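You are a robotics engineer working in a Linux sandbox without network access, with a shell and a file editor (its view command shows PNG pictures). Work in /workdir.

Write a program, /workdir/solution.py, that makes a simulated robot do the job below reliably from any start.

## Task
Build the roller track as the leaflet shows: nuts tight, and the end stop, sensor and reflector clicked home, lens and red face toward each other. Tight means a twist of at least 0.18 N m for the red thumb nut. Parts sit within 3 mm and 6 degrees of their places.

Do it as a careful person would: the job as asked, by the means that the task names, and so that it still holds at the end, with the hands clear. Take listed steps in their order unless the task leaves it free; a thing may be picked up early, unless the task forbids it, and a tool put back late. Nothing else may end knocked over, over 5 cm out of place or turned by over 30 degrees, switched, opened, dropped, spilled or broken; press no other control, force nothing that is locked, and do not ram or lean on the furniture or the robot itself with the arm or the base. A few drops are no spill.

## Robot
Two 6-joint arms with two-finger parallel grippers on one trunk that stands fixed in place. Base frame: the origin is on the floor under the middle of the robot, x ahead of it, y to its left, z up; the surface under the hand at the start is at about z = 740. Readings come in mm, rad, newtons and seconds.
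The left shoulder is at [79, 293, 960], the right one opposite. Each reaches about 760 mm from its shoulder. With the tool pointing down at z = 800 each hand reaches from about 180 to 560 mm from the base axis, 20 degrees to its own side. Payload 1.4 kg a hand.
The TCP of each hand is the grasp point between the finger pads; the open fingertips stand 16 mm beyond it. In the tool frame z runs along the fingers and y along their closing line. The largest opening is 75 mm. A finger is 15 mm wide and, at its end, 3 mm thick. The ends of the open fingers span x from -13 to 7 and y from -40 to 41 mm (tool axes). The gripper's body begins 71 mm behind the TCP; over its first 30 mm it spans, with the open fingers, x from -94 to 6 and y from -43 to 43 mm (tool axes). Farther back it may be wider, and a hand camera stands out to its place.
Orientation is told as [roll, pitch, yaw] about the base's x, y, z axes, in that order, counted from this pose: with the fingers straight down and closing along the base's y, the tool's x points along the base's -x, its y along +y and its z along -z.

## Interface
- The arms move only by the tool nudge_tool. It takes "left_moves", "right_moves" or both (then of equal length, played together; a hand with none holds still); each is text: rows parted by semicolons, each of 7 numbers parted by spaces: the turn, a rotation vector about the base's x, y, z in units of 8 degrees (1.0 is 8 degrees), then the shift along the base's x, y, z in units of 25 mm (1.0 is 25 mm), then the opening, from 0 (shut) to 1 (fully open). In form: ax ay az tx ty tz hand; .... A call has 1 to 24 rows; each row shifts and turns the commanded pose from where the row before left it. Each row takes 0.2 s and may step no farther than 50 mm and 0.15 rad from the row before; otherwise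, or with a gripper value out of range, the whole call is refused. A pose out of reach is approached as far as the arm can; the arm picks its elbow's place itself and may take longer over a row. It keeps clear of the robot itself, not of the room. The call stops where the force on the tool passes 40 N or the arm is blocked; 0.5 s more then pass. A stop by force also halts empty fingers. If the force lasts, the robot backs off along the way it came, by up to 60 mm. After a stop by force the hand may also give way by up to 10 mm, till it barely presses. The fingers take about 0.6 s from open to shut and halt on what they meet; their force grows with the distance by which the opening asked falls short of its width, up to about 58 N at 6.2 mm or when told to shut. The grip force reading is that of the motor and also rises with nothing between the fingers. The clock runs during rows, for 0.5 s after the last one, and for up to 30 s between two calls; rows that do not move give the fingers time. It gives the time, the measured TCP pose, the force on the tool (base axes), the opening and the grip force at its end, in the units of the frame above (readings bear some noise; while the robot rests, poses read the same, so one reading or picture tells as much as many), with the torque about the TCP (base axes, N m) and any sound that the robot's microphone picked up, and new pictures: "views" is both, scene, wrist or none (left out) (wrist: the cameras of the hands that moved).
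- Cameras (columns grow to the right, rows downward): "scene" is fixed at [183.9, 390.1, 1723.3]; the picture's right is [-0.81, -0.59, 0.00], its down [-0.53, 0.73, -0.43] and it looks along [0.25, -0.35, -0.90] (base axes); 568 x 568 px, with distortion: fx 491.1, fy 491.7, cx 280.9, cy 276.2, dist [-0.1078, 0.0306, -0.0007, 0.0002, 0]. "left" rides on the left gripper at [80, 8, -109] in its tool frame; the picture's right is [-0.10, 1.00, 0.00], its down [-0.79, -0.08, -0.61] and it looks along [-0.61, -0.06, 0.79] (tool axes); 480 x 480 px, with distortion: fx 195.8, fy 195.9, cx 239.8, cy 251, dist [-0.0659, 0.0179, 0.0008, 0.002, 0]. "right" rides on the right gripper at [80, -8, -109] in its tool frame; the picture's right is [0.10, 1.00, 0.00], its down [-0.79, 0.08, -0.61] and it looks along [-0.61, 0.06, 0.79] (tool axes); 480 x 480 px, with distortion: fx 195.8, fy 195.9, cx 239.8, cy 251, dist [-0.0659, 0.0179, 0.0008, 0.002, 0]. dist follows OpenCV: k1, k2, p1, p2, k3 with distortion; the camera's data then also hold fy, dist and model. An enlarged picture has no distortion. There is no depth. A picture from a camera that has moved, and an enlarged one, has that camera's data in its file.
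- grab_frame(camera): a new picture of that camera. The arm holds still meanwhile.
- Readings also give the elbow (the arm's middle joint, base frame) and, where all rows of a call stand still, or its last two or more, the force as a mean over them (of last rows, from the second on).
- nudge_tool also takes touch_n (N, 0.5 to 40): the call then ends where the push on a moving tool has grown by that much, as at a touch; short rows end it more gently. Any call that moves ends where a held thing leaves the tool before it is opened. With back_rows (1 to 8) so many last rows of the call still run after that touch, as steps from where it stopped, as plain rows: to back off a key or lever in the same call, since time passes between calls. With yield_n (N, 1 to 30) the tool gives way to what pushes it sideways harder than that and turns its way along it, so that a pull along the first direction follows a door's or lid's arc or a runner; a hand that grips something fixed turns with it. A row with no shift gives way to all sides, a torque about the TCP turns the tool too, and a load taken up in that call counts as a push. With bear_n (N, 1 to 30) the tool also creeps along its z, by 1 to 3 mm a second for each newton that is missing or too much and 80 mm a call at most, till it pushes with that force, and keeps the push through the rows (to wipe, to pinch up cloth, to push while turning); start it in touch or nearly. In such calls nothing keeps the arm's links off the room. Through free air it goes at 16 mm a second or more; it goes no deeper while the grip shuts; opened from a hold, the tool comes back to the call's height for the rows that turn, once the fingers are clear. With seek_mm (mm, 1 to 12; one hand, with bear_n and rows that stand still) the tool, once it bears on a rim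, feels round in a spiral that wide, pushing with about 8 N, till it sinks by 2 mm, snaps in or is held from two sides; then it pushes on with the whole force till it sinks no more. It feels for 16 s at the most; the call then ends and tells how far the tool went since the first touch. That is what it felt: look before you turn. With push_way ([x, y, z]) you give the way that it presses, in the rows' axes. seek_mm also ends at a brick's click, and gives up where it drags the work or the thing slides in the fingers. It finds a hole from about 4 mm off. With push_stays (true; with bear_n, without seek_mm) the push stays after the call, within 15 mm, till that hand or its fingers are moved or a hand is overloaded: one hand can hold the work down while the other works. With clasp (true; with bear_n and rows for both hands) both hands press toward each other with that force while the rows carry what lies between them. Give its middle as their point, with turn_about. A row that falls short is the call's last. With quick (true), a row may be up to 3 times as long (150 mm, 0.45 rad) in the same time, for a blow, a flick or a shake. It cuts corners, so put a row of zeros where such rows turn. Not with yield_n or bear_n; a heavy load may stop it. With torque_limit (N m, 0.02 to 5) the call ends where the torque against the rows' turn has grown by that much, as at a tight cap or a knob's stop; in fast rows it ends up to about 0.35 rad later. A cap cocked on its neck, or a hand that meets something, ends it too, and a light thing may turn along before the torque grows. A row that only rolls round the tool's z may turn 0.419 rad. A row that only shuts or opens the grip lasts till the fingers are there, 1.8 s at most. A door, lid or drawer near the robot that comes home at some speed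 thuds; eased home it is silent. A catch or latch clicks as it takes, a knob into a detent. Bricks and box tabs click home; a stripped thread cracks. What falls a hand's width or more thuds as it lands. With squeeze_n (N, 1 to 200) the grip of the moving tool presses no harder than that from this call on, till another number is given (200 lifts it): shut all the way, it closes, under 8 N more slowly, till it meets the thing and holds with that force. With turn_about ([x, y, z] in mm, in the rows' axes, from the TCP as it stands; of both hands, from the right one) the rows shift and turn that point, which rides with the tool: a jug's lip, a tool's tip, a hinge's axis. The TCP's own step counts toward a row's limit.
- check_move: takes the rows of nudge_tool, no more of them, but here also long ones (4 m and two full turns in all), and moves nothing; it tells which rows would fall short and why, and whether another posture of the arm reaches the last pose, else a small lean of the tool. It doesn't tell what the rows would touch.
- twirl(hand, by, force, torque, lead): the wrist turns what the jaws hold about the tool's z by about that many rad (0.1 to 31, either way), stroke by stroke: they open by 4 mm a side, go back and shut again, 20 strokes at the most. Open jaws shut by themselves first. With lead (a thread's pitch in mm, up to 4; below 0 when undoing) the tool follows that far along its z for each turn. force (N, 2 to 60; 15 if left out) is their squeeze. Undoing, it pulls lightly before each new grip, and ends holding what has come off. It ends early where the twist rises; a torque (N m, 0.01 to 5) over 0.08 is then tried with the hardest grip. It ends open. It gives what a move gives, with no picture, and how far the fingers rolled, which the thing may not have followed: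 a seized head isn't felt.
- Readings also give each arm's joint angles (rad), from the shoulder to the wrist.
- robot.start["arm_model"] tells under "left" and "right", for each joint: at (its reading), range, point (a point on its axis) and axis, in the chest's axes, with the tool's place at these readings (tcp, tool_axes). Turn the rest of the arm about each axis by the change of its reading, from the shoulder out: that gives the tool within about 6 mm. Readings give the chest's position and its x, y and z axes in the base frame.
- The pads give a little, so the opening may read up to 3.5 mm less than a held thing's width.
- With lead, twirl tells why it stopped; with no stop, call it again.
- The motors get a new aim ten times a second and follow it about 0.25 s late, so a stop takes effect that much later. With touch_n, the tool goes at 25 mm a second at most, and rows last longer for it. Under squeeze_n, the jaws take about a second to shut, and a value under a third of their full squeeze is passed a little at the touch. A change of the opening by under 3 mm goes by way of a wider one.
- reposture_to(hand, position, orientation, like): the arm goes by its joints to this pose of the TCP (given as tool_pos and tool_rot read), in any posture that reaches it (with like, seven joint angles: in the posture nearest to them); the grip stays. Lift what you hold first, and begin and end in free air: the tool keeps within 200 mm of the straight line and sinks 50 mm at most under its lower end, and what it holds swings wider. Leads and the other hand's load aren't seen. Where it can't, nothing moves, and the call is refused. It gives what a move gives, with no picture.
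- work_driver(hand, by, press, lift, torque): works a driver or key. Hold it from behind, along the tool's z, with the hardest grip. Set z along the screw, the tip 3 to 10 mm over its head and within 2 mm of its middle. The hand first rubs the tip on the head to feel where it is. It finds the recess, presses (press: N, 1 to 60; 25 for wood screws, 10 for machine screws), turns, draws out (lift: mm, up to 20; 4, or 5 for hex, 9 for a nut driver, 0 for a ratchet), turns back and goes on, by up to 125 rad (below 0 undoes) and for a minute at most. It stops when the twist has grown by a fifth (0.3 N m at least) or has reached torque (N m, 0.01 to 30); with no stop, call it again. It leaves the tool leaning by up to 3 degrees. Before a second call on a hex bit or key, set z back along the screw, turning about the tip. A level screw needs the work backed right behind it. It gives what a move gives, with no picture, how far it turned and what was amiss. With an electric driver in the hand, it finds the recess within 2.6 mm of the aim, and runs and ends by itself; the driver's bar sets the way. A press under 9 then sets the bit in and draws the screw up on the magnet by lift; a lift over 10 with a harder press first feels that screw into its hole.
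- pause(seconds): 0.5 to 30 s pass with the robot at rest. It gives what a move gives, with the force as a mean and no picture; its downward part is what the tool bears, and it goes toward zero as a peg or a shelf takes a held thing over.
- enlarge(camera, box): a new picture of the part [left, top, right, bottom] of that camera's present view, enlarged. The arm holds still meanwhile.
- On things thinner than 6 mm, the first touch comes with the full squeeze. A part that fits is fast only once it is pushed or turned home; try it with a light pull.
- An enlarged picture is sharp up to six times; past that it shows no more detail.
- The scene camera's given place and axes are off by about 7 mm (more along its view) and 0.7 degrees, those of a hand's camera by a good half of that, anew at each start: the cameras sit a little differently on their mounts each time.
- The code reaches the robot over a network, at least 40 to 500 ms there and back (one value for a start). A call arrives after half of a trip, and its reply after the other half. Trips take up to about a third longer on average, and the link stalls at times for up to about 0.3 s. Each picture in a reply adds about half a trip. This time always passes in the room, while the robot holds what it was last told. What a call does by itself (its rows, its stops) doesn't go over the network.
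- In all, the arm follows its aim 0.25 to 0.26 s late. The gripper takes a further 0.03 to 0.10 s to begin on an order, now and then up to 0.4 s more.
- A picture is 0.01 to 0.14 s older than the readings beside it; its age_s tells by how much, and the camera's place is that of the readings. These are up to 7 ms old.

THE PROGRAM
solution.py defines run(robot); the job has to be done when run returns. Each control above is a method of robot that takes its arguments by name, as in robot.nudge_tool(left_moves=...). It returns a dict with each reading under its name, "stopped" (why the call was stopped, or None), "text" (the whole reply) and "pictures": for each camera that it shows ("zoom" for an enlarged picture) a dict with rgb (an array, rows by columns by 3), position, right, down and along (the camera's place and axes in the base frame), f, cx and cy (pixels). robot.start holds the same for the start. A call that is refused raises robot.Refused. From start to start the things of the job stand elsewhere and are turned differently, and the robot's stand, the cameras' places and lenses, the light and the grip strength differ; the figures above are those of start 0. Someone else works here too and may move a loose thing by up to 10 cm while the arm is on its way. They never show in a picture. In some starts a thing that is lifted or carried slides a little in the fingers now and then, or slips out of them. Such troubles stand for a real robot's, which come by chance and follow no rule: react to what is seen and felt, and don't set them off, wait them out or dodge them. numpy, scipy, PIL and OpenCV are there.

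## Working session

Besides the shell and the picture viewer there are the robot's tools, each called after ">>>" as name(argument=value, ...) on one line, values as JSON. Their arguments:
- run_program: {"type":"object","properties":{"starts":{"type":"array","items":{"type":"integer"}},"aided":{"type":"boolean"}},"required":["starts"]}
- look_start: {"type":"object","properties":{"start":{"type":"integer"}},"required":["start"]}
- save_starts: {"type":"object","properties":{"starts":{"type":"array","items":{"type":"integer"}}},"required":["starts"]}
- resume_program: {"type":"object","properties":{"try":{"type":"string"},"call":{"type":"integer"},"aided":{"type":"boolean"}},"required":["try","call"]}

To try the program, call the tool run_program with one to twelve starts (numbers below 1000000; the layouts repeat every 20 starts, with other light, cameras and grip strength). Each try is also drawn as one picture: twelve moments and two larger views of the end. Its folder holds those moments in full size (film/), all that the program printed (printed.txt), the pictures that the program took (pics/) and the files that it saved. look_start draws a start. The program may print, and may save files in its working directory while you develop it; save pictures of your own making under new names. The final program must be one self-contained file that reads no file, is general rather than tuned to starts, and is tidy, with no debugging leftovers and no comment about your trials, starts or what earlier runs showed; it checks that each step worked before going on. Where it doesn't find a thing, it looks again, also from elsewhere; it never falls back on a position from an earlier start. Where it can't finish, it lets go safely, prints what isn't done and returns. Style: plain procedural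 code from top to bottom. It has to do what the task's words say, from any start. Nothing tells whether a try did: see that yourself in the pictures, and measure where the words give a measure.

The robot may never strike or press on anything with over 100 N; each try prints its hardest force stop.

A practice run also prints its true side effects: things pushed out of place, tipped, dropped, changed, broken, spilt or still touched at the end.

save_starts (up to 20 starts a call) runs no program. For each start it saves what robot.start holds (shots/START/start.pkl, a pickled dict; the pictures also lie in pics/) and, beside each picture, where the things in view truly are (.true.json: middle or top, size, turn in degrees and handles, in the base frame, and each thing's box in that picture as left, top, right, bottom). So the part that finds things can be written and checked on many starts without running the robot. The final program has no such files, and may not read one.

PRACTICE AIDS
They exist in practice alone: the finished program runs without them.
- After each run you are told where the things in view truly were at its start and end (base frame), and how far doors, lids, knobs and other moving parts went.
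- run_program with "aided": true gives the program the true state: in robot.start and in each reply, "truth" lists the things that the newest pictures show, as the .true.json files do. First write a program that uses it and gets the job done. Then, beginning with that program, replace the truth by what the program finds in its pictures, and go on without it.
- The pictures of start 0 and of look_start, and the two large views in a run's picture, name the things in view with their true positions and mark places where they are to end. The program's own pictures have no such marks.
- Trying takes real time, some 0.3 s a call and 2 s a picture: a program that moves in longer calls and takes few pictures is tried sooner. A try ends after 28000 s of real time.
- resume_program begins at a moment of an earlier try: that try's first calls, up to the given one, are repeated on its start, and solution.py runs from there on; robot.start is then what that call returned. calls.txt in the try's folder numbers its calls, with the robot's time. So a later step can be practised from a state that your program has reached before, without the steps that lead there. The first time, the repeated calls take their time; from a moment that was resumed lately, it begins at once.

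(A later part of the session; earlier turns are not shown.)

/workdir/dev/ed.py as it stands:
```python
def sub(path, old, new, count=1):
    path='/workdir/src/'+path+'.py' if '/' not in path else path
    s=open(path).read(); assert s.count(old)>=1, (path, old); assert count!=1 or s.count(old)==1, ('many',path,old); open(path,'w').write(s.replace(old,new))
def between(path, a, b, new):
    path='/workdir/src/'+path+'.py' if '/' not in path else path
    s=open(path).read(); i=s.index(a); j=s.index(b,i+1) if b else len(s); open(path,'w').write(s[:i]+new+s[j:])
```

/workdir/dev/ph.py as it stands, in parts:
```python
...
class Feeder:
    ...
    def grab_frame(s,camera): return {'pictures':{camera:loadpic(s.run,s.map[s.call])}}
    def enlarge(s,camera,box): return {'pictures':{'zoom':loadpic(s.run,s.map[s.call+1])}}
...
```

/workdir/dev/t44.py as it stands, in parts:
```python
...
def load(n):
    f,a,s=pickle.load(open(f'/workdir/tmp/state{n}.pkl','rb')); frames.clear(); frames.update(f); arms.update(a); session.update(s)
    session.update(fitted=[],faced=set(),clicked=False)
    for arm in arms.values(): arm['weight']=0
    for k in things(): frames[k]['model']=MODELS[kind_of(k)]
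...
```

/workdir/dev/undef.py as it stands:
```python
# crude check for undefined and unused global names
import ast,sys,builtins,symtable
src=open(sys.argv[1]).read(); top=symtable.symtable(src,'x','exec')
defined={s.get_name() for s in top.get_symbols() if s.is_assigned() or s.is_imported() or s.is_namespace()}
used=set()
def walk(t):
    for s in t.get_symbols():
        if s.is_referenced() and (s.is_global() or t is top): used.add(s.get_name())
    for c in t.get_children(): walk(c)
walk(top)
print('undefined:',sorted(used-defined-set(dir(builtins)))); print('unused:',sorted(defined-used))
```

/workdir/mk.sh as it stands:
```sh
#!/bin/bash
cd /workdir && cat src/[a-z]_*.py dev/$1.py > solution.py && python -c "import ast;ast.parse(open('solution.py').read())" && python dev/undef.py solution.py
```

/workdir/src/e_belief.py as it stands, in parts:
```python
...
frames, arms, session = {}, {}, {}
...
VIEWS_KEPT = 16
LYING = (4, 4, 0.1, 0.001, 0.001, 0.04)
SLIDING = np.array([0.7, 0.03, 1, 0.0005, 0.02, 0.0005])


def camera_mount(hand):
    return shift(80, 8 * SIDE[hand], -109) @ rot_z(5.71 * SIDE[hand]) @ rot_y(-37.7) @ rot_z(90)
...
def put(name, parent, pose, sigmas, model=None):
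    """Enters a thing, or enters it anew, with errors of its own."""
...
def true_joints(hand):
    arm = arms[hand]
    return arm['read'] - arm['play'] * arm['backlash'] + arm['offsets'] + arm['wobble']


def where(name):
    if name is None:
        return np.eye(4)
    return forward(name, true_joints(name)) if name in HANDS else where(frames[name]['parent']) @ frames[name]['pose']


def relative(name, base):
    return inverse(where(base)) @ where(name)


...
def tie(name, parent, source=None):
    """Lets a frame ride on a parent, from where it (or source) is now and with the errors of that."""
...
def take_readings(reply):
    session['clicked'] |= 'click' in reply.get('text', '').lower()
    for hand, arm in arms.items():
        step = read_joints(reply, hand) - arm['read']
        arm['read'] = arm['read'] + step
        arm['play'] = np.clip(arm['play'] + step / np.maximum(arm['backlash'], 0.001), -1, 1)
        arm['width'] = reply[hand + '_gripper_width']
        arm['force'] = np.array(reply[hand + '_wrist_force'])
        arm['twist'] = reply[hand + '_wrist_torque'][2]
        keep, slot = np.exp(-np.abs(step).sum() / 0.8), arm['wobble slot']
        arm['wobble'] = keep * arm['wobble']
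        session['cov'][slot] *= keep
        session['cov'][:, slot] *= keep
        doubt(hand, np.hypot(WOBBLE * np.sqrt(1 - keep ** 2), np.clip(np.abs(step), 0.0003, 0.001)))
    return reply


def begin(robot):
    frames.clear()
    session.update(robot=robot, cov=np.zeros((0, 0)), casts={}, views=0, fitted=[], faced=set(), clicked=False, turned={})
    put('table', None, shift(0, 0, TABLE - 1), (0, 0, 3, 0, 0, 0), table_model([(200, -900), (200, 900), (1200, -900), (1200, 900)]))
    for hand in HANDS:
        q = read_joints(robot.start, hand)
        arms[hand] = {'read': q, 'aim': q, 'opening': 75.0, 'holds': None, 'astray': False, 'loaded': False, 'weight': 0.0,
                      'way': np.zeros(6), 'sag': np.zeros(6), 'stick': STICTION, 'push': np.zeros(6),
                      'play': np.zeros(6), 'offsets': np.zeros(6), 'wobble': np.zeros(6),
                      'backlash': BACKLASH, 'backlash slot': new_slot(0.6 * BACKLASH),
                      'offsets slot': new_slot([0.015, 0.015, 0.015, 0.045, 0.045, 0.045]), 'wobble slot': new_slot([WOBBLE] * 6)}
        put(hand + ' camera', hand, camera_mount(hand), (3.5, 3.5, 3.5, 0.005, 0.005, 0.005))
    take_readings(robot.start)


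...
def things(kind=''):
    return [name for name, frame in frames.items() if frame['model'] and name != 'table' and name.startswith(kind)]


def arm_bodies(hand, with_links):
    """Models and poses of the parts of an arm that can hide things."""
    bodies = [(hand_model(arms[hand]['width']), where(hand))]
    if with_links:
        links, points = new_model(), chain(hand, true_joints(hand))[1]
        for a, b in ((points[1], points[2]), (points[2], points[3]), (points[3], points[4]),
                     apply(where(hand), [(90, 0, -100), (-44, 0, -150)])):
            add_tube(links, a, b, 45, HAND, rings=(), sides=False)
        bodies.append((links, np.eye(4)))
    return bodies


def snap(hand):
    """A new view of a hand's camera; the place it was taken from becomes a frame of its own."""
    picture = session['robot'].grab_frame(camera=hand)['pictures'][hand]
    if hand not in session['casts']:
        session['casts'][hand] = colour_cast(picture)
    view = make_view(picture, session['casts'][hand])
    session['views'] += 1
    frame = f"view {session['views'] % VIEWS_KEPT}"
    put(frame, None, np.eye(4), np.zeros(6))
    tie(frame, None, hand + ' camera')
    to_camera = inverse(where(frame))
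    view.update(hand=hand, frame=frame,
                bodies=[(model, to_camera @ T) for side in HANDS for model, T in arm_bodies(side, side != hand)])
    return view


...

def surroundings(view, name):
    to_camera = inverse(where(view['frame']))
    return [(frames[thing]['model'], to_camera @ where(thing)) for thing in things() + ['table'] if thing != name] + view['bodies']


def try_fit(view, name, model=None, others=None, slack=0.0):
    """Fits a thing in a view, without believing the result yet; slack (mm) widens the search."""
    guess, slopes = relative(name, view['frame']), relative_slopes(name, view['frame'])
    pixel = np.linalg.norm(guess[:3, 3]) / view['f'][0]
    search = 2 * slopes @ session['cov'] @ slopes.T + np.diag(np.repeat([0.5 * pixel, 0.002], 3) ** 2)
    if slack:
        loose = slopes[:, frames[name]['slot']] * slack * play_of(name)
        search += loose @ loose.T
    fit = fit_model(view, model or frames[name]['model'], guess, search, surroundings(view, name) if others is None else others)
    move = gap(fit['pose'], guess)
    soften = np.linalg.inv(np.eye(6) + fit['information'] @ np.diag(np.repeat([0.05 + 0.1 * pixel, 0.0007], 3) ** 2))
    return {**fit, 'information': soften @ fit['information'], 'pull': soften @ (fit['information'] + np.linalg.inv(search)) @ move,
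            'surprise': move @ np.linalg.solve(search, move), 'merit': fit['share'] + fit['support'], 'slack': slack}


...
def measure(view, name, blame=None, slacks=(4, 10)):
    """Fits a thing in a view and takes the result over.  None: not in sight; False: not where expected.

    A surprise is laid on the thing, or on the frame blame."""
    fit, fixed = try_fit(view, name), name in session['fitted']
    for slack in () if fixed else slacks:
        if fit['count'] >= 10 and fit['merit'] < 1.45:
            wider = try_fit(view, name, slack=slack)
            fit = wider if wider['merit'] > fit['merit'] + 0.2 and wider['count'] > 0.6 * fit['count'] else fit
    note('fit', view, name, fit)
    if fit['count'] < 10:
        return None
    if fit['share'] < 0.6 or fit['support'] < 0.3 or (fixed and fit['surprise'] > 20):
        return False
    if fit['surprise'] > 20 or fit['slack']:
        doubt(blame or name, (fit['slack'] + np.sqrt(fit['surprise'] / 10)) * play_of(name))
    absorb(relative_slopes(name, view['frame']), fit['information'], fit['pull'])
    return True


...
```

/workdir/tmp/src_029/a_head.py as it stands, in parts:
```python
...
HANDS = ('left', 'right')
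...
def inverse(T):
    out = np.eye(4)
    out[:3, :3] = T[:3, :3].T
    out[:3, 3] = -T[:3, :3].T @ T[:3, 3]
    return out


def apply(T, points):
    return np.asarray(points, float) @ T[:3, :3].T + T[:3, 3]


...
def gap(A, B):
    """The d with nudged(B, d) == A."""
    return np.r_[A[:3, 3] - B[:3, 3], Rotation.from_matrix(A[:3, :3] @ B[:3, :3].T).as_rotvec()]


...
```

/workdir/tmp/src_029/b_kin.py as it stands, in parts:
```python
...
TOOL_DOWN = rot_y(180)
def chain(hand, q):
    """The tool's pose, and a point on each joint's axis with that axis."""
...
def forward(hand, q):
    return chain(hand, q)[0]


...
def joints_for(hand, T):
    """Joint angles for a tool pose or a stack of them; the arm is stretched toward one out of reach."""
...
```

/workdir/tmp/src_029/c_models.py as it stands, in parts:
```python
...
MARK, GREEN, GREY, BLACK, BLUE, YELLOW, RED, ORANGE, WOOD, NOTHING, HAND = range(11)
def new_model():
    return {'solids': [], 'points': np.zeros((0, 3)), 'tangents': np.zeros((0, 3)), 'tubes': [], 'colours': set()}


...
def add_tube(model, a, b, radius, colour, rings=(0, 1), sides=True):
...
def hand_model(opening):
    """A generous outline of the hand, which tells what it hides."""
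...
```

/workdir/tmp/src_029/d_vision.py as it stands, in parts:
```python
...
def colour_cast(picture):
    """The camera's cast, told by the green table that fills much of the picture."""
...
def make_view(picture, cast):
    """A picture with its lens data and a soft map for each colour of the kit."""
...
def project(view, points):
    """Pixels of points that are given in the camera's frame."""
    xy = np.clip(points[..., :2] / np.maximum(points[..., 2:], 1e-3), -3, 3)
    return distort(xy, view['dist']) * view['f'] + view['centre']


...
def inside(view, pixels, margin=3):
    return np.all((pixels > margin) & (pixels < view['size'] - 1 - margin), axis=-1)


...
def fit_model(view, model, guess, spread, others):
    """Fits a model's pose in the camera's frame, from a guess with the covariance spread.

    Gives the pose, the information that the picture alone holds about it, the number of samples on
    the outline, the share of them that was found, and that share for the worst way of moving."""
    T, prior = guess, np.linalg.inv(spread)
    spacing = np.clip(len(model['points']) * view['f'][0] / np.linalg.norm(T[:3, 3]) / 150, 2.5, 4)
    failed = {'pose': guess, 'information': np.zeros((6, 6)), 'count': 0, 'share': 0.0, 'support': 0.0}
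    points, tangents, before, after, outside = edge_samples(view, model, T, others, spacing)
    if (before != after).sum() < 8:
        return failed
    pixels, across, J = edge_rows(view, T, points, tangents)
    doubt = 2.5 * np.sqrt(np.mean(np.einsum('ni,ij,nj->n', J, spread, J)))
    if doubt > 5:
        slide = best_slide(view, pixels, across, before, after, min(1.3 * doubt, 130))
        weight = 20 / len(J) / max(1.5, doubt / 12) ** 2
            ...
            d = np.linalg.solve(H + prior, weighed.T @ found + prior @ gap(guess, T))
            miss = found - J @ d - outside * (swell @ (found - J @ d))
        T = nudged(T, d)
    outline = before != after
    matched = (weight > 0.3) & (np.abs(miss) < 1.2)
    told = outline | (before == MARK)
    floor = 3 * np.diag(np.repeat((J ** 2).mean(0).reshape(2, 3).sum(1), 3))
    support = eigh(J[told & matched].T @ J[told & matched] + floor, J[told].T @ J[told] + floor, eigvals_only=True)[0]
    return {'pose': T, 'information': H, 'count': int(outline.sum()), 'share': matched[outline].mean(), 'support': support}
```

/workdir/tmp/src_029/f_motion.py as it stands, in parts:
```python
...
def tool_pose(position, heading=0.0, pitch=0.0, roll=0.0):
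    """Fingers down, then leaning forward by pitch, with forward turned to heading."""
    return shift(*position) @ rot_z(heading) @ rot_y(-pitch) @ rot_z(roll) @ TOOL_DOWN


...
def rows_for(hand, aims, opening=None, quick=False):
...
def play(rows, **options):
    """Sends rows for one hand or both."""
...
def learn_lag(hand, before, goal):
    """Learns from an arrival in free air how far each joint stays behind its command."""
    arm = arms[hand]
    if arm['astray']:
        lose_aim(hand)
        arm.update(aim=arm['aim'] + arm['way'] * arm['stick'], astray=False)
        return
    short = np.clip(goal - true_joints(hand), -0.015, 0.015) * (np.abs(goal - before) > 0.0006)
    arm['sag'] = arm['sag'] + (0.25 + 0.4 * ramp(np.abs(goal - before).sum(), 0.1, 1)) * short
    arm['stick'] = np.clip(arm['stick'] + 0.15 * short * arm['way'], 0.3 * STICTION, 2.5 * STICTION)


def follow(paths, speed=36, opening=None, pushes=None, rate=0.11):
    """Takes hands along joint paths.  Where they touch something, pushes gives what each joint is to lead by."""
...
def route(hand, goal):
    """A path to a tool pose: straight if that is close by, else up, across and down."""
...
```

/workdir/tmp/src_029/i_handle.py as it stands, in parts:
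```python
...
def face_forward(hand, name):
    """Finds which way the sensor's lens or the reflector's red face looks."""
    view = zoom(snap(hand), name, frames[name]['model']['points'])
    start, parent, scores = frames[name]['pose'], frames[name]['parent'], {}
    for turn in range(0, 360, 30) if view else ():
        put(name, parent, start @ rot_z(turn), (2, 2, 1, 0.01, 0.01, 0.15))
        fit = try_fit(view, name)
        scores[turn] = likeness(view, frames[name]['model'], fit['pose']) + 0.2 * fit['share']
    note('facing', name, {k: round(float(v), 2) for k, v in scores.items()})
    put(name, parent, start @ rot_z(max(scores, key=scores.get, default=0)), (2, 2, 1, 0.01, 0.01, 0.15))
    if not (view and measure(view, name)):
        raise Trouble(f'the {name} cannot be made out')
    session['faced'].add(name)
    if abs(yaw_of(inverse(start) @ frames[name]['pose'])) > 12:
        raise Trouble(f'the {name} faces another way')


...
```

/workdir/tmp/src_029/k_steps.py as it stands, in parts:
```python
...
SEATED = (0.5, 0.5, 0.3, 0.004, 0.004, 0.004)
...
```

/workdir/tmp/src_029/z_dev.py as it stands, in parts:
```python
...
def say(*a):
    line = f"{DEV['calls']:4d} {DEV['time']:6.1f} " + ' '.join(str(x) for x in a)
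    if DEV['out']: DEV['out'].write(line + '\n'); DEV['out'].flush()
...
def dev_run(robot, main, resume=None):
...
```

```bash
cd /workdir && cat > dev/e1.py <<'EOF'
exec(open('/workdir/dev/ed.py').read())
# --- vision: the middle of what was seen
sub('d_vision', "failed = {'pose': guess, 'information': np.zeros((6, 6)), 'count': 0, 'share': 0.0, 'support': 0.0}",
    "failed = {'pose': guess, 'information': np.zeros((6, 6)), 'middle': guess[:3, 3], 'count': 0, 'share': 0.0, 'support': 0.0}")
sub('d_vision', "    return {'pose': T, 'information': H, 'count': int(outline.sum()), 'share': matched[outline].mean(), 'support': support}",
    "    return {'pose': T, 'information': H, 'middle': apply(T, points).mean(0), 'count': int(outline.sum()),\n            'share': matched[outline].mean(), 'support': support}")
sub('d_vision', """    Gives the pose, the information that the picture alone holds about it, the number of samples on
    the outline, the share of them that was found, and that share for the worst way of moving.\"\"\"""",
"""    Gives the pose, the information that the picture alone holds about it, the middle and the number of the
    samples on the outline, the share of them that was found, and that share for the worst way of moving.\"\"\"""")
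# --- belief
sub('e_belief', "    session['clicked'] |= 'click' in reply.get('text', '').lower()\n",
"""    for sound in re.findall(r'snap|click|pop', str(reply.get('heard', ''))):
        session['clicked'] = sound != 'pop'
""")
sub('e_belief', "SLIDING = np.array([0.7, 0.03, 1, 0.0005, 0.02, 0.0005])\n",
"SLIDING = np.array([0.7, 0.03, 1, 0.0005, 0.02, 0.0005])\nSEATED = (0.5, 0.5, 0.15, 0.001, 0.001, 0.003)\nRANGE_ERROR = 0.015\n")
sub('e_belief', "casts={}, views=0, fitted=[],", "casts={}, lenses={}, views=0, fitted={},")
between('e_belief', "def snap(hand):", "def surroundings", '''def view_from(hand, picture):
    """A view of a picture that a hand's camera has just taken; the place of the camera becomes a frame of its own."""
    view = make_view(picture, session['casts'][hand])
    session['views'] += 1
    frame = f"view {session['views'] % VIEWS_KEPT}"
    put(frame, None, np.eye(4), np.zeros(6))
    tie(frame, None, hand + ' camera')
    to_camera = inverse(where(frame))
    view.update(hand=hand, frame=frame,
                bodies=[(model, to_camera @ T) for side in HANDS for model, T in arm_bodies(side, side != hand)])
    return view


def snap(hand):
    picture = session['robot'].grab_frame(camera=hand)['pictures'][hand]
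    if hand not in session['casts']:
        session['casts'][hand] = colour_cast(picture)
    view = view_from(hand, picture)
    session['lenses'][hand] = {'frame': hand + ' camera', **{key: view[key] for key in ('f', 'centre', 'dist', 'size')}}
    return view


def pixels_of(view, name, points):
    """Where a view shows points of a frame; those behind the camera are left out."""
    seen = apply(relative(name, view['frame']), points)
    return project(view, seen[seen[:, 2] > 0.3 * np.linalg.norm(seen, axis=1)])


def zoom(hand, name, margin=12):
    """An enlarged view of a thing, or None if it is out of the camera's sight."""
    lens = session['lenses'][hand]
    pixels = pixels_of(lens, name, frames[name]['model']['points'])
    pixels = pixels[inside(lens, pixels)]
    if not len(pixels):
        return None
    half = np.clip(np.ptp(pixels, axis=0).max() / 2 + margin, 40, 200)
    middle = np.clip((pixels.min(0) + pixels.max(0)) / 2, half, lens['size'] - half)
    box = [int(round(v)) for v in (*(middle - half), *(middle + half))]
    return view_from(hand, session['robot'].enlarge(camera=hand, box=box)['pictures']['zoom'])


''')
sub('e_belief', """    soften = np.linalg.inv(np.eye(6) + fit['information'] @ np.diag(np.repeat([0.05 + 0.1 * pixel, 0.0007], 3) ** 2))
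""", """    errors = np.diag(np.repeat([0.05 + 0.1 * pixel, 0.0007], 3) ** 2)
    errors[:3, :3] += RANGE_ERROR ** 2 * np.outer(fit['middle'], fit['middle'])
    soften = np.linalg.inv(np.eye(6) + fit['information'] @ errors)
""")
sub('e_belief', """    fit, fixed = try_fit(view, name), name in session['fitted']
""", """    fixed = name in session['fitted']
    if fixed:
        put(name, 'plate', session['fitted'][name], SEATED)
    fit = try_fit(view, name)
""")
between('e_belief', "def arm_bodies(hand, with_links):", "def view_from", '''def arm_bodies(hand, q, with_links=True):
    """Models and poses of the parts of an arm that can hide things."""
    T, points = chain(hand, q)[:2]
    links = new_model()
    for a, b in (*zip(points[1:4], points[2:5]), apply(T, [(90, 0, -100), (-44, 0, -150)])) if with_links else ():
        add_tube(links, a, b, 45, HAND, rings=(), sides=False)
    return [(hand_model(arms[hand]['width']), T), (links, np.eye(4))]


''')
sub('e_belief', "for model, T in arm_bodies(side, side != hand)])", "for model, T in arm_bodies(side, true_joints(side), side != hand)])")
sub('i_handle', "view = zoom(snap(hand), name, frames[name]['model']['points'])", "view = zoom(hand, name)")
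# --- motion
sub('f_motion', "    if arm['astray']:\n", "    if arm['astray'] or np.abs(goal - true_joints(hand)).max() > 0.03:\n")
EOF
python dev/e1.py; grep -n "fitted'\]" src/*.py; python - <<'EOF'
import pickle
r=pickle.load(open('/workdir/runs/029_start5/rec.pkl','rb'))
print([ (c,x['heard']) for c,k,kw,x in r if 'heard' in x])
import glob,numpy as np
# how big are free-air errors?
for f in sorted(glob.glob('/workdir/runs/029*/arrive.pkl')):
    L=pickle.load(open(f,'rb')); e=np.array([np.abs(l[3]-l[4]).max() for l in L if not l[8]])
    print(f, len(e), np.percentile(e,[50,90,99]).round(3), [(l[0],round(np.abs(l[3]-l[4]).max(),3)) for l in L if not l[8] and np.abs(l[3]-l[4]).max()>0.022][:25])
EOF
```

```text
src/e_belief.py:246:    fixed = name in session['fitted']
src/e_belief.py:248:        put(name, 'plate', session['fitted'][name], SEATED)
src/h_plan.py:147:    strips = [thing for thing in session['fitted'] if kind_of(thing) == 'strip']
src/h_plan.py:192:    return all(name in LOOSE and name not in session['fitted'] for name in names)
src/i_handle.py:13:    return ['plate'] + [name for name in session['fitted'] if kind_of(name) in ('rail', 'strip')]
src/k_steps.py:179:    return min((name for name in things(kind) if name not in session['fitted']), key=effort)
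src/k_steps.py:214:    for kind, places in leaflet()[len(session['fitted']):]:
src/k_steps.py:221:        session['fitted'].append(name)
[(1114, 'snap'), (1125, 'pop'), (1135, 'snap'), (1146, 'pop'), (1156, 'snap'), (1167, 'pop'), (1174, 'snap'), (1185, 'pop'), (1193, 'snap'), (1204, 'pop'), (1213, 'snap')]
/workdir/runs/029_start0/arrive.pkl 672 [0.009 0.034 0.077] [(25, np.float64(0.023)), (65, np.float64(0.034)), (101, np.float64(0.023)), (107, np.float64(0.024)), (109, np.float64(0.104)), (111, np.float64(0.061)), (113, np.float64(0.048)), (114, np.float64(0.046)), (115, np.float64(0.046)), (116, np.float64(0.033)), (117, np.float64(0.053)), (118, np.float64(0.034)), (119, np.float64(0.035)), (120, np.float64(0.035)), (122, np.float64(0.034)), (124, np.float64(0.045)), (126, np.float64(0.035)), (127, np.float64(0.03)), (128, np.float64(0.033)), (129, np.float64(0.029)), (131, np.float64(0.042)), (134, np.float64(0.025)), (148, np.float64(0.037)), (150, np.float64(0.022)), (161, np.float64(0.033))]
/workdir/runs/029_start11/arrive.pkl 68 [0.008 0.019 0.037] [(73, np.float64(0.034)), (95, np.float64(0.023)), (103, np.float64(0.044)), (120, np.float64(0.028)), (122, np.float64(0.031))]
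/workdir/runs/029_start16/arrive.pkl 487 [0.006 0.013 0.022] [(531, np.float64(0.023)), (533, np.float64(0.024)), (749, np.float64(0.028)), (750, np.float64(0.025)), (816, np.float64(0.023))]
/workdir/runs/029_start3/arrive.pkl 640 [0.007 0.014 0.024] [(92, np.float64(0.032)), (153, np.float64(0.023)), (327, np.float64(0.025)), (505, np.float64(0.025)), (514, np.float64(0.024)), (531, np.float64(0.022)), (660, np.float64(0.03)), (662, np.float64(0.022)), (684, np.float64(0.022)), (746, np.float64(0.033)), (1014, np.float64(0.024)), (1015, np.float64(0.022)), (1041, np.float64(0.029)), (1046, np.float64(0.023))]
/workdir/runs/029_start5/arrive.pkl 515 [0.007 0.016 0.028] [(74, np.float64(0.031)), (79, np.float64(0.024)), (153, np.float64(0.023)), (155, np.float64(0.028)), (190, np.float64(0.027)), (201, np.float64(0.022)), (203, np.float64(0.028)), (205, np.float64(0.024)), (215, np.float64(0.025)), (231, np.float64(0.026)), (272, np.float64(0.033)), (605, np.float64(0.054)), (607, np.float64(0.033)), (612, np.float64(0.028)), (620, np.float64(0.024)), (633, np.float64(0.03)), (741, np.float64(0.023)), (850, np.float64(0.022)), (1076, np.float64(0.027))]
/workdir/runs/029_start7/arrive.pkl 92 [0.008 0.017 0.038] [(4, np.float64(0.023)), (173, np.float64(0.025)), (187, np.float64(0.05)), (197, np.float64(0.025)), (201, np.float64(0.037)), (203, np.float64(0.023)), (208, np.float64(0.031))]
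```

```bash
cd /workdir && python - <<'EOF'
import pickle, numpy as np
np.set_printoptions(precision=0,suppress=True,linewidth=200)
L=pickle.load(open('/workdir/runs/029_start0/arrive.pkl','rb'))
for l in L:
    if 96<=l[0]<=150: print(l[0],l[1][0],'push' if l[8] else 'free','move',1000*(l[3]-l[2]),'err',1000*(l[4]-l[3]),'aim-read',1000*(l[5]-l[6]))
e=[(l[0],l[1][0]) for l in L if not l[8] and np.abs(l[3]-l[4]).max()>0.03]
print(e)
EOF
grep -n -B1 -A3 'held thing left' runs/029_start0/log.txt | head -20 | cut -c1-400
```

```text
96 l free move [  0.   0.   0. -13.   0.   0.] err [ -0.  -0. -13.  -2.   0.  -0.] aim-read [  1.  12. -11.  -3.  -7.  -4.]
98 l free move [  0. -36. -30.  66.   0.   0.] err [-0.  1. -5.  4.  1. -0.] aim-read [ -2. -30. -21.  -6.  -4.   1.]
101 l free move [ -64. -548. 1005. -455.   -8.  -10.] err [ -2.  -5.   1. -23.   1.  -4.] aim-read [-5. 12.  1. -2. -9. -3.]
104 l push move [0. 0. 0. 0. 0. 0.] err [-0. -0.  0. -0.  0. -0.] aim-read [ -1.  -6. -11.  -5.  -3.   3.]
105 l free move [ -0. -65. -37. 102.   0.  -0.] err [-1. -3.  3. -7. -1. -0.] aim-read [ -0. -21. -27.  10.  -3.   3.]
107 l free move [   0. -111. -140.  250.    0.    0.] err [-0.  1. 15. 24.  0. -0.] aim-read [ -1. -16. -32.   0.  -5.   2.]
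109 l free move [   -8.   614.  -841.   923.  -201. -1548.] err [  5. -29. 104. -69.  23.  10.] aim-read [-11.  50. -98.  71. -32. -14.]
111 l free move [ -3.  56. -12. -43. -22. -12.] err [  4. -16.  61. -41.  18.   8.] aim-read [-12.  50. -95.  57. -40. -19.]
113 l free move [  0. -17.   0. -14.  -7.   0.] err [  0. -20.   4. -48.   7.  -5.] aim-read [-12.  14. -99.  69. -36. -13.]
114 l free move [ 0. 17.  0. 46. -7.  0.] err [  0.  -2.  -0. -46.   5.  -2.] aim-read [-10.  44. -98.  76. -36. -12.]
115 l free move [ 0.  0.  0. 47. -5.  0.] err [  0.  -0.   4. -46.   2.  -0.] aim-read [ -11.   46. -103.   81.  -35.  -12.]
116 l free move [ 0.  0.  0. 42.  0.  0.] err [  0.   1.  -2. -33.   0.  -0.] aim-read [-11.  44. -99.  74. -35. -12.]
117 l free move [ -4.  75. -28.  15. -13.  -1.] err [  3.  -1.  53. -26.   5.  -1.] aim-read [-12.  44. -94.  75. -38. -13.]
118 l free move [  0.   0. -52.  27.   4.   0.] err [  0.   9.  34. -11.  16.  -4.] aim-read [-13.  34. -79.  64. -25. -10.]
119 l free move [  0.   0. -52.  26. -16.   7.] err [ 0.  2. 35. -5. -2.  1.] aim-read [-12.  32. -86.  63. -35.   1.]
120 l free move [  0.   0. -38.   8.   0.   0.] err [-1. -0. 35. -4. -1. -0.] aim-read [-11.  33. -93.  64. -34.   2.]
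122 l free move [  0. -37. -31.  68.   0.   0.] err [  0. -10.  34. -10.   3.  -0.] aim-read [ -10.    1. -103.   73.  -27.   -5.]
124 l free move [ 839. -166.   29.  -31.   60.  833.] err [ 20.  45. -27.  43.   9.  11.] aim-read [-22.  -8.   4. -10. -22.  -9.]
126 l free move [ -21.  -24.   63. -105.  -13.   -7.] err [ 8. 12. -1. 35. -8.  1.] aim-read [-26. -24. -13. -12. -32. -20.]
127 l free move [  0. -13.   0. -33.  28.   4.] err [ -0.   9.   6.  30. -23.  -3.] aim-read [-25. -27. -19. -12.   4.  -4.]
128 l free move [  0. -12.   0. -35.  22.   0.] err [ -0.  11.   2.  33. -20.  -0.] aim-read [-26. -32. -21. -18.   7.  -3.]
129 l free move [  0. -12.   0. -35.  20.   0.] err [ -0.   8.   7.  29. -17.  -0.] aim-read [-26. -34. -28. -19.  10.  -3.]
131 l free move [ -9.  -7. -12. -24.  -4.  -2.] err [ -1.   5. -42.  14. -10.  -7.] aim-read [-21. -35. -22.  -7. -21. -12.]
132 l free move [ 0.  0. 28.  0.  8.  6.] err [ -0.  -7.  12. -13.  19.   2.] aim-read [-20. -27. -24.   6. -20.  -7.]
133 l free move [  0.   0.   0.   0. -20.   0.] err [-0. -0. -0. -1. -1.  2.] aim-read [-20. -28. -24.   7. -28.  -9.]
134 l free move [ 0.  0.  0.  3.  0. -4.] err [-1. -1.  1. 25. -2. -2.] aim-read [-19. -26. -26.  13. -27. -15.]
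136 l free move [  3.   2.   1. -29.   0.   1.] err [-1. 13. -2.  2. -1.  4.] aim-read [-13.   5. -14.   0. -26. -10.]
137 l free move [  0. -11.   0.   0.   0.  -5.] err [ 0.  9.  3. -4. -0.  4.] aim-read [-13. -42. -18.   4. -29. -20.]
138 l free move [  0. -10.   0.   0.   0.  -3.] err [ 0. 10. -0.  0.  0.  3.] aim-read [-13. -46. -17.   3. -29. -21.]
139 l free move [ 0. -9.  0.  0.  0. -3.] err [ 0. -6.  3. -3. -0.  1.] aim-read [-14. -34. -21.   7. -29. -20.]
141 l push move [ -1.  15.  17. -25.  -2.   2.] err [ -4.  20.  -4.  -0. -16.  -2.] aim-read [-17.   3.  -6.   2. -14.  -6.]
143 l push move [   8.   46.   60. -113.   23.    1.] err [ -1.  23. -15.   2.   4.   1.] aim-read [-13.  -6.   2.  -1. -11.  -9.]
144 l push move [  1. -10.  24. -24.  -4.  -1.] err [-0.  3. -9. 10.  4.  1.] aim-read [-14. -24.   2. -10. -36. -21.]
146 l push move [0. 0. 0. 0. 0. 0.] err [  0.   5. -12.  14.   5.   0.] aim-read [-17. -11. -19.   0. -25. -15.]
148 l free move [ -0. -61. -70. 132.  -0.  -0.] err [  1.   4. -37.  27.   2.   0.] aim-read [-18. -33. -17.   6. -22. -16.]
150 l free move [-580. -439.  768. -543.  213.  979.] err [-17.  22.  -4.   8. -22. -13.] aim-read [-3. -2. -4. -8. 14.  5.]
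[(65, 'l'), (109, 'l'), (111, 'l'), (113, 'l'), (114, 'l'), (115, 'l'), (116, 'l'), (117, 'l'), (118, 'l'), (119, 'l'), (120, 'l'), (122, 'l'), (124, 'l'), (126, 'l'), (127, 'l'), (128, 'l'), (131, 'l'), (148, 'l'), (161, 'l'), (290, 'l'), (532, 'r'), (543, 'r'), (722, 'r'), (754, 'r'), (839, 'r'), (869, 'l'), (887, 'l'), (889, 'l'), (891, 'l'), (892, 'l'), (893, 'l'), (894, 'l'), (896, 'l'), (897, 'l'), (898, 'l'), (899, 'l'), (901, 'l'), (902, 'l'), (906, 'l'), (907, 'l'), (908, 'l'), (912, 'l'), (914, 'l'), (917, 'l'), (937, 'l'), (939, 'l'), (942, 'l'), (1004, 'l'), (1038, 'l'), (1051, 'l'), (1052, 'l'), (1058, 'l'), (1060, 'l'), (1063, 'l'), (1065, 'l'), (1079, 'l'), (1081, 'l'), (1083, 'l'), (1084, 'l'), (1085, 'l'), (1086, 'l'), (1087, 'l'), (1088, 'l'), (1089, 'l'), (1090, 'l'), (1093, 'l'), (1096, 'l'), (1097, 'l'), (1099, 'l'), (1101, 'l'), (1102, 'l'), (1103, 'l'), (1105, 'l'), (1110, 'l'), (1129, 'l'), (1134, 'l')]
247- 102  169.0 TROUBLE the rail 2 has slipped out
248: 103  170.6 CALL nudge_tool {'left_moves': 2} -> stopped in row 1 (left hand): the held thing left the tool; the commanded pose is now the measured one | stopped in row 1 (left hand): the held thing left the tool; the commanded pose is now the measured one ['stopped in row 1 (left hand)']
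249: 103  170.6 TROUBLE the arm did not get there: stopped in row 1 (left hand): the held thing left the tool; the commanded pose is now the measured one
250- 104  171.9   arrive l push move [0. 0. 0.] off [ 0.03 -0.    0.01] dq [0 0 0 0 0 0] F [ 0.5 -0.4  0.4]
251- 105  174.1   arrive l free move [ 0.  0. 30.] off [0.64 0.13 1.22] dq [-1 -3  3 -7 -1  0] F [ 0.5  0.  -1.4]
252- 107  176.6   arrive l free move [ 0.  0. 70.] off [-9.3   0.52 -9.09] dq [ 0  1 15 24  0  0] F [-0.2  0.  -2.6]
```

```bash
cd /workdir && cat > dev/x30.py <<'EOF'
def main(robot):
    begin(robot); hand='left'; arm=arms[hand]
    P=tool_pose((430,200,900),-10,10)
    follow({hand:route(hand,P)})
    def centre(label):
        out=[]
        base=arm['aim'].copy()
        for s in (1,-1):
            play({hand:rows_for(hand,[base+s*0.06,base+s*0.06,base+s*0.03,base,base,base])})
            out.append(arm['read'].copy())
        m=np.mean(out,0); say(label,'aim-read mrad',np.round(1000*(base-m)),'half',np.round(500*(out[0]-out[1])),'cart',gap(forward(hand,base),forward(hand,m))*[1,1,1,1000,1000,1000]); return m
    centre('first'); centre('again')
    def repost(q):
        T=forward(hand,q); rot=Rotation.from_matrix(T[:3,:3]@TOOL_DOWN[:3,:3].T).as_euler('xyz')
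        r=take_readings(robot.reposture_to(hand=hand,position=T[:3,3].tolist(),orientation=rot.tolist(),like=[*q[:2],0,*q[2:]]))
        say(r['text'][:900]); say('after reposture aim-read',np.round(1000*(q-arm['read'])), r['left_joint angles'], q); arm['aim']=q
    for k in range(2):
        r=take_readings(robot.nudge_tool(left_moves=';'.join(['0 0 0 0 0 -0.4 1']*8),touch_n=0.5)); say(r['stopped'])
        if r['stopped']:
            arm['aim']=arm['read'].copy(); centre('after stop, aim=read')
        else:
            robot.nudge_tool(left_moves=';'.join(['0 0 0 0 0 0.4 1']*8))
        repost(joints_for(hand,P)); centre('after reposture')
    repost(arm['aim']); centre('after null reposture')
def run(robot): dev_run(robot, main)
EOF
./mk.sh x30
```

```text
undefined: []
unused: ['bring_plate', 'build', 'find_everything', 'on_table', 'run', 'sigmas_of', 'wrap']
```

>>> run_program(starts=[3])

```text
start 3: the program ran to its end; ended at 38 s after 20 calls; force stops 0; side effects: none; picture: runs/030_start3/film.png
truly, at the start (base frame, mm): notched rail middle [620.0, 411.0, 757.0], turned -80.0 degrees; guide strip middle [614.0, -284.0, 746.0], turned -85.0 degrees; notched rail middle [732.0, 413.0, 757.0], turned -91.0 degrees; guide strip middle [689.0, -302.0, 746.0], turned -84.0 degrees; steel roller middle [470.0, 443.0, 760.0], turned -101.0 degrees; steel roller middle [483.0, 514.0, 760.0], turned -101.0 degrees; steel roller middle [444.0, 302.0, 760.0], turned -101.0 degrees; steel roller middle [463.0, 408.0, 760.0], turned -101.0 degrees; orange roller middle [450.0, 337.0, 760.0], turned -101.0 degrees; steel roller middle [457.0, 373.0, 760.0], turned -101.0 degrees; orange roller middle [477.0, 478.0, 760.0], turned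 -101.0 degrees; red thumb nut middle [405.0, -258.0, 747.0], turned 15.0 degrees; red thumb nut middle [417.0, -99.0, 747.0], turned -89.0 degrees; red thumb nut middle [549.0, -430.0, 747.0], turned 40.0 degrees; red thumb nut middle [543.0, -221.0, 747.0], turned -170.0 degrees; end stop middle [475.0, -305.0, 776.0], turned -90.0 degrees
truly, at the end (base frame, mm): notched rail middle [620.0, 411.0, 757.0], turned -80.0 degrees; guide strip middle [614.0, -284.0, 746.0], turned -85.0 degrees; notched rail middle [732.0, 413.0, 757.0], turned -91.0 degrees; guide strip middle [689.0, -302.0, 746.0], turned -84.0 degrees; steel roller middle [470.0, 443.0, 760.0], turned -101.0 degrees; steel roller middle [483.0, 514.0, 760.0], turned -101.0 degrees; steel roller middle [444.0, 302.0, 760.0], turned -101.0 degrees; steel roller middle [463.0, 408.0, 760.0], turned -101.0 degrees; orange roller middle [450.0, 337.0, 760.0], turned -101.0 degrees; steel roller middle [457.0, 373.0, 760.0], turned -101.0 degrees; orange roller middle [477.0, 478.0, 760.0], turned -101.0 degrees; red thumb nut middle [405.0, -258.0, 747.0], turned 15.0 degrees; red thumb nut middle [417.0, -99.0, 747.0], turned -89.0 degrees; red thumb nut middle [549.0, -430.0, 747.0], turned 40.0 degrees; end stop middle [475.0, -305.0, 776.0], turned -90.0 degrees; yellow sensor middle [771.0, -244.0, 779.0], turned -18.0 degrees
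real 31 s
```

```bash
cd /workdir && grep -v -e '^left_' -e '^right_' -e '^chest' runs/030_start3/log.txt | cut -c1-330
```

```text
   1    3.9   arrive l free move [ 172. -390.  -58.] off [-2.47 -1.35 -2.94] dq [ 5  2  9 -3  1  5] F [-1.2  1.1  1.9]
   3    8.1 first aim-read mrad [-0.  4. -1.  2.  1.  1.] half [ 5. 12. 10.  6.  8.  5.] cart [-0.5   0.43 -1.39  2.46  5.16  1.28]
   5   12.3 again aim-read mrad [ 1.  1. -2. -1.  2.  0.] half [ 6. 10. 13.  6.  8.  6.] cart [ 0.49 -0.31 -0.13  1.85 -1.34 -0.65]
   6   13.2 CALL nudge_tool {'left_moves': 8, 'touch_n': 0.5} -> stopped in row 1 (left hand): the force on the tool changed by as much as was asked; the commanded pose now lies on the row's line, as far along as the tool got | stopped in row 1 (left hand): the force on the tool changed by as much as was asked; the commanded pos
   6   13.2 stopped in row 1 (left hand): the force on the tool changed by as much as was asked; the commanded pose now lies on the row's line, as far along as the tool got
   8   17.5 after stop, aim=read aim-read mrad [-3. -4. 11. -5. -3.  0.] half [ 5.  9. 13.  6.  8.  9.] cart [-1.66  1.25 -1.39 -2.16  3.33  2.99]
   9   18.4 CALL reposture_to {'hand': 'left', 'position': [430.0000000000001, 199.99999999999997, 900.0], 'orientation': [-8.326672684688674e-17, -0.17453292519943342, -0.17453292519943298], 'like': [np.float64(0.26071759567533503), np.float64(0.4634485849251162), 0, np.float64(1.554570275213092), np.float64(0.9496756602692342)
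   9   18.4 time_s: 18.4
   9   18.4 after reposture aim-read [ 2.  6.  1. 11.  3.  3.] [0.258, 0.459, 0.0, 1.553, 0.939, 1.583, 0.082] [0.26 0.46 1.55 0.95 1.59 0.08]
  11   22.6 after reposture aim-read mrad [ 1. -4.  1.  1.  1.  2.] half [ 4. 17.  4. 14.  6.  9.] cart [-0.16 -0.16  1.27 -0.15 -2.62  1.02]
  12   23.5 CALL nudge_tool {'left_moves': 8, 'touch_n': 0.5} -> stopped in row 1 (left hand): the force on the tool changed by as much as was asked; the commanded pose now lies on the row's line, as far along as the tool got | stopped in row 1 (left hand): the force on the tool changed by as much as was asked; the commanded pos
  12   23.5 stopped in row 1 (left hand): the force on the tool changed by as much as was asked; the commanded pose now lies on the row's line, as far along as the tool got
  14   27.8 after stop, aim=read aim-read mrad [-2.  9. -5.  4. -3. -2.] half [ 6. 12. 12.  6.  4.  7.] cart [ 0.12  0.56 -1.94 -0.32  8.15 -0.37]
  15   28.7 CALL reposture_to {'hand': 'left', 'position': [430.0000000000001, 199.99999999999997, 900.0], 'orientation': [-8.326672684688674e-17, -0.17453292519943342, -0.17453292519943298], 'like': [np.float64(0.26071759567533503), np.float64(0.4634485849251162), 0, np.float64(1.554570275213092), np.float64(0.9496756602692342)
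  15   28.7 time_s: 28.7
  15   28.7 after reposture aim-read [ 6. 13.  3. 11.  8.  7.] [0.255, 0.45, 0.0, 1.552, 0.939, 1.578, 0.079] [0.26 0.46 1.55 0.95 1.59 0.08]
  17   32.9 after reposture aim-read mrad [ 1. -0. -6.  4.  1.  2.] half [ 4. 12. 11.  7.  7.  6.] cart [ 0.74 -0.41  1.46 -0.2  -2.08  1.5 ]
  18   33.8 CALL reposture_to {'hand': 'left', 'position': [430.0000000000001, 199.99999999999997, 900.0], 'orientation': [-8.326672684688674e-17, -0.17453292519943342, -0.17453292519943298], 'like': [np.float64(0.26071759567533503), np.float64(0.4634485849251162), 0, np.float64(1.554570275213092), np.float64(0.9496756602692342)
  18   33.8 time_s: 33.8
  18   33.8 after reposture aim-read [ 5. 11.  5.  7.  9.  8.] [0.257, 0.454, 0.0, 1.548, 0.942, 1.578, 0.077] [0.26 0.46 1.55 0.95 1.59 0.08]
  20   38.3 after null reposture aim-read mrad [ 1. -7.  5. -6.  1. -2.] half [ 5. 14.  5. 11.  6.  4.] cart [ 0.15 -0.01  1.15 -0.13 -7.15 -2.33]
```

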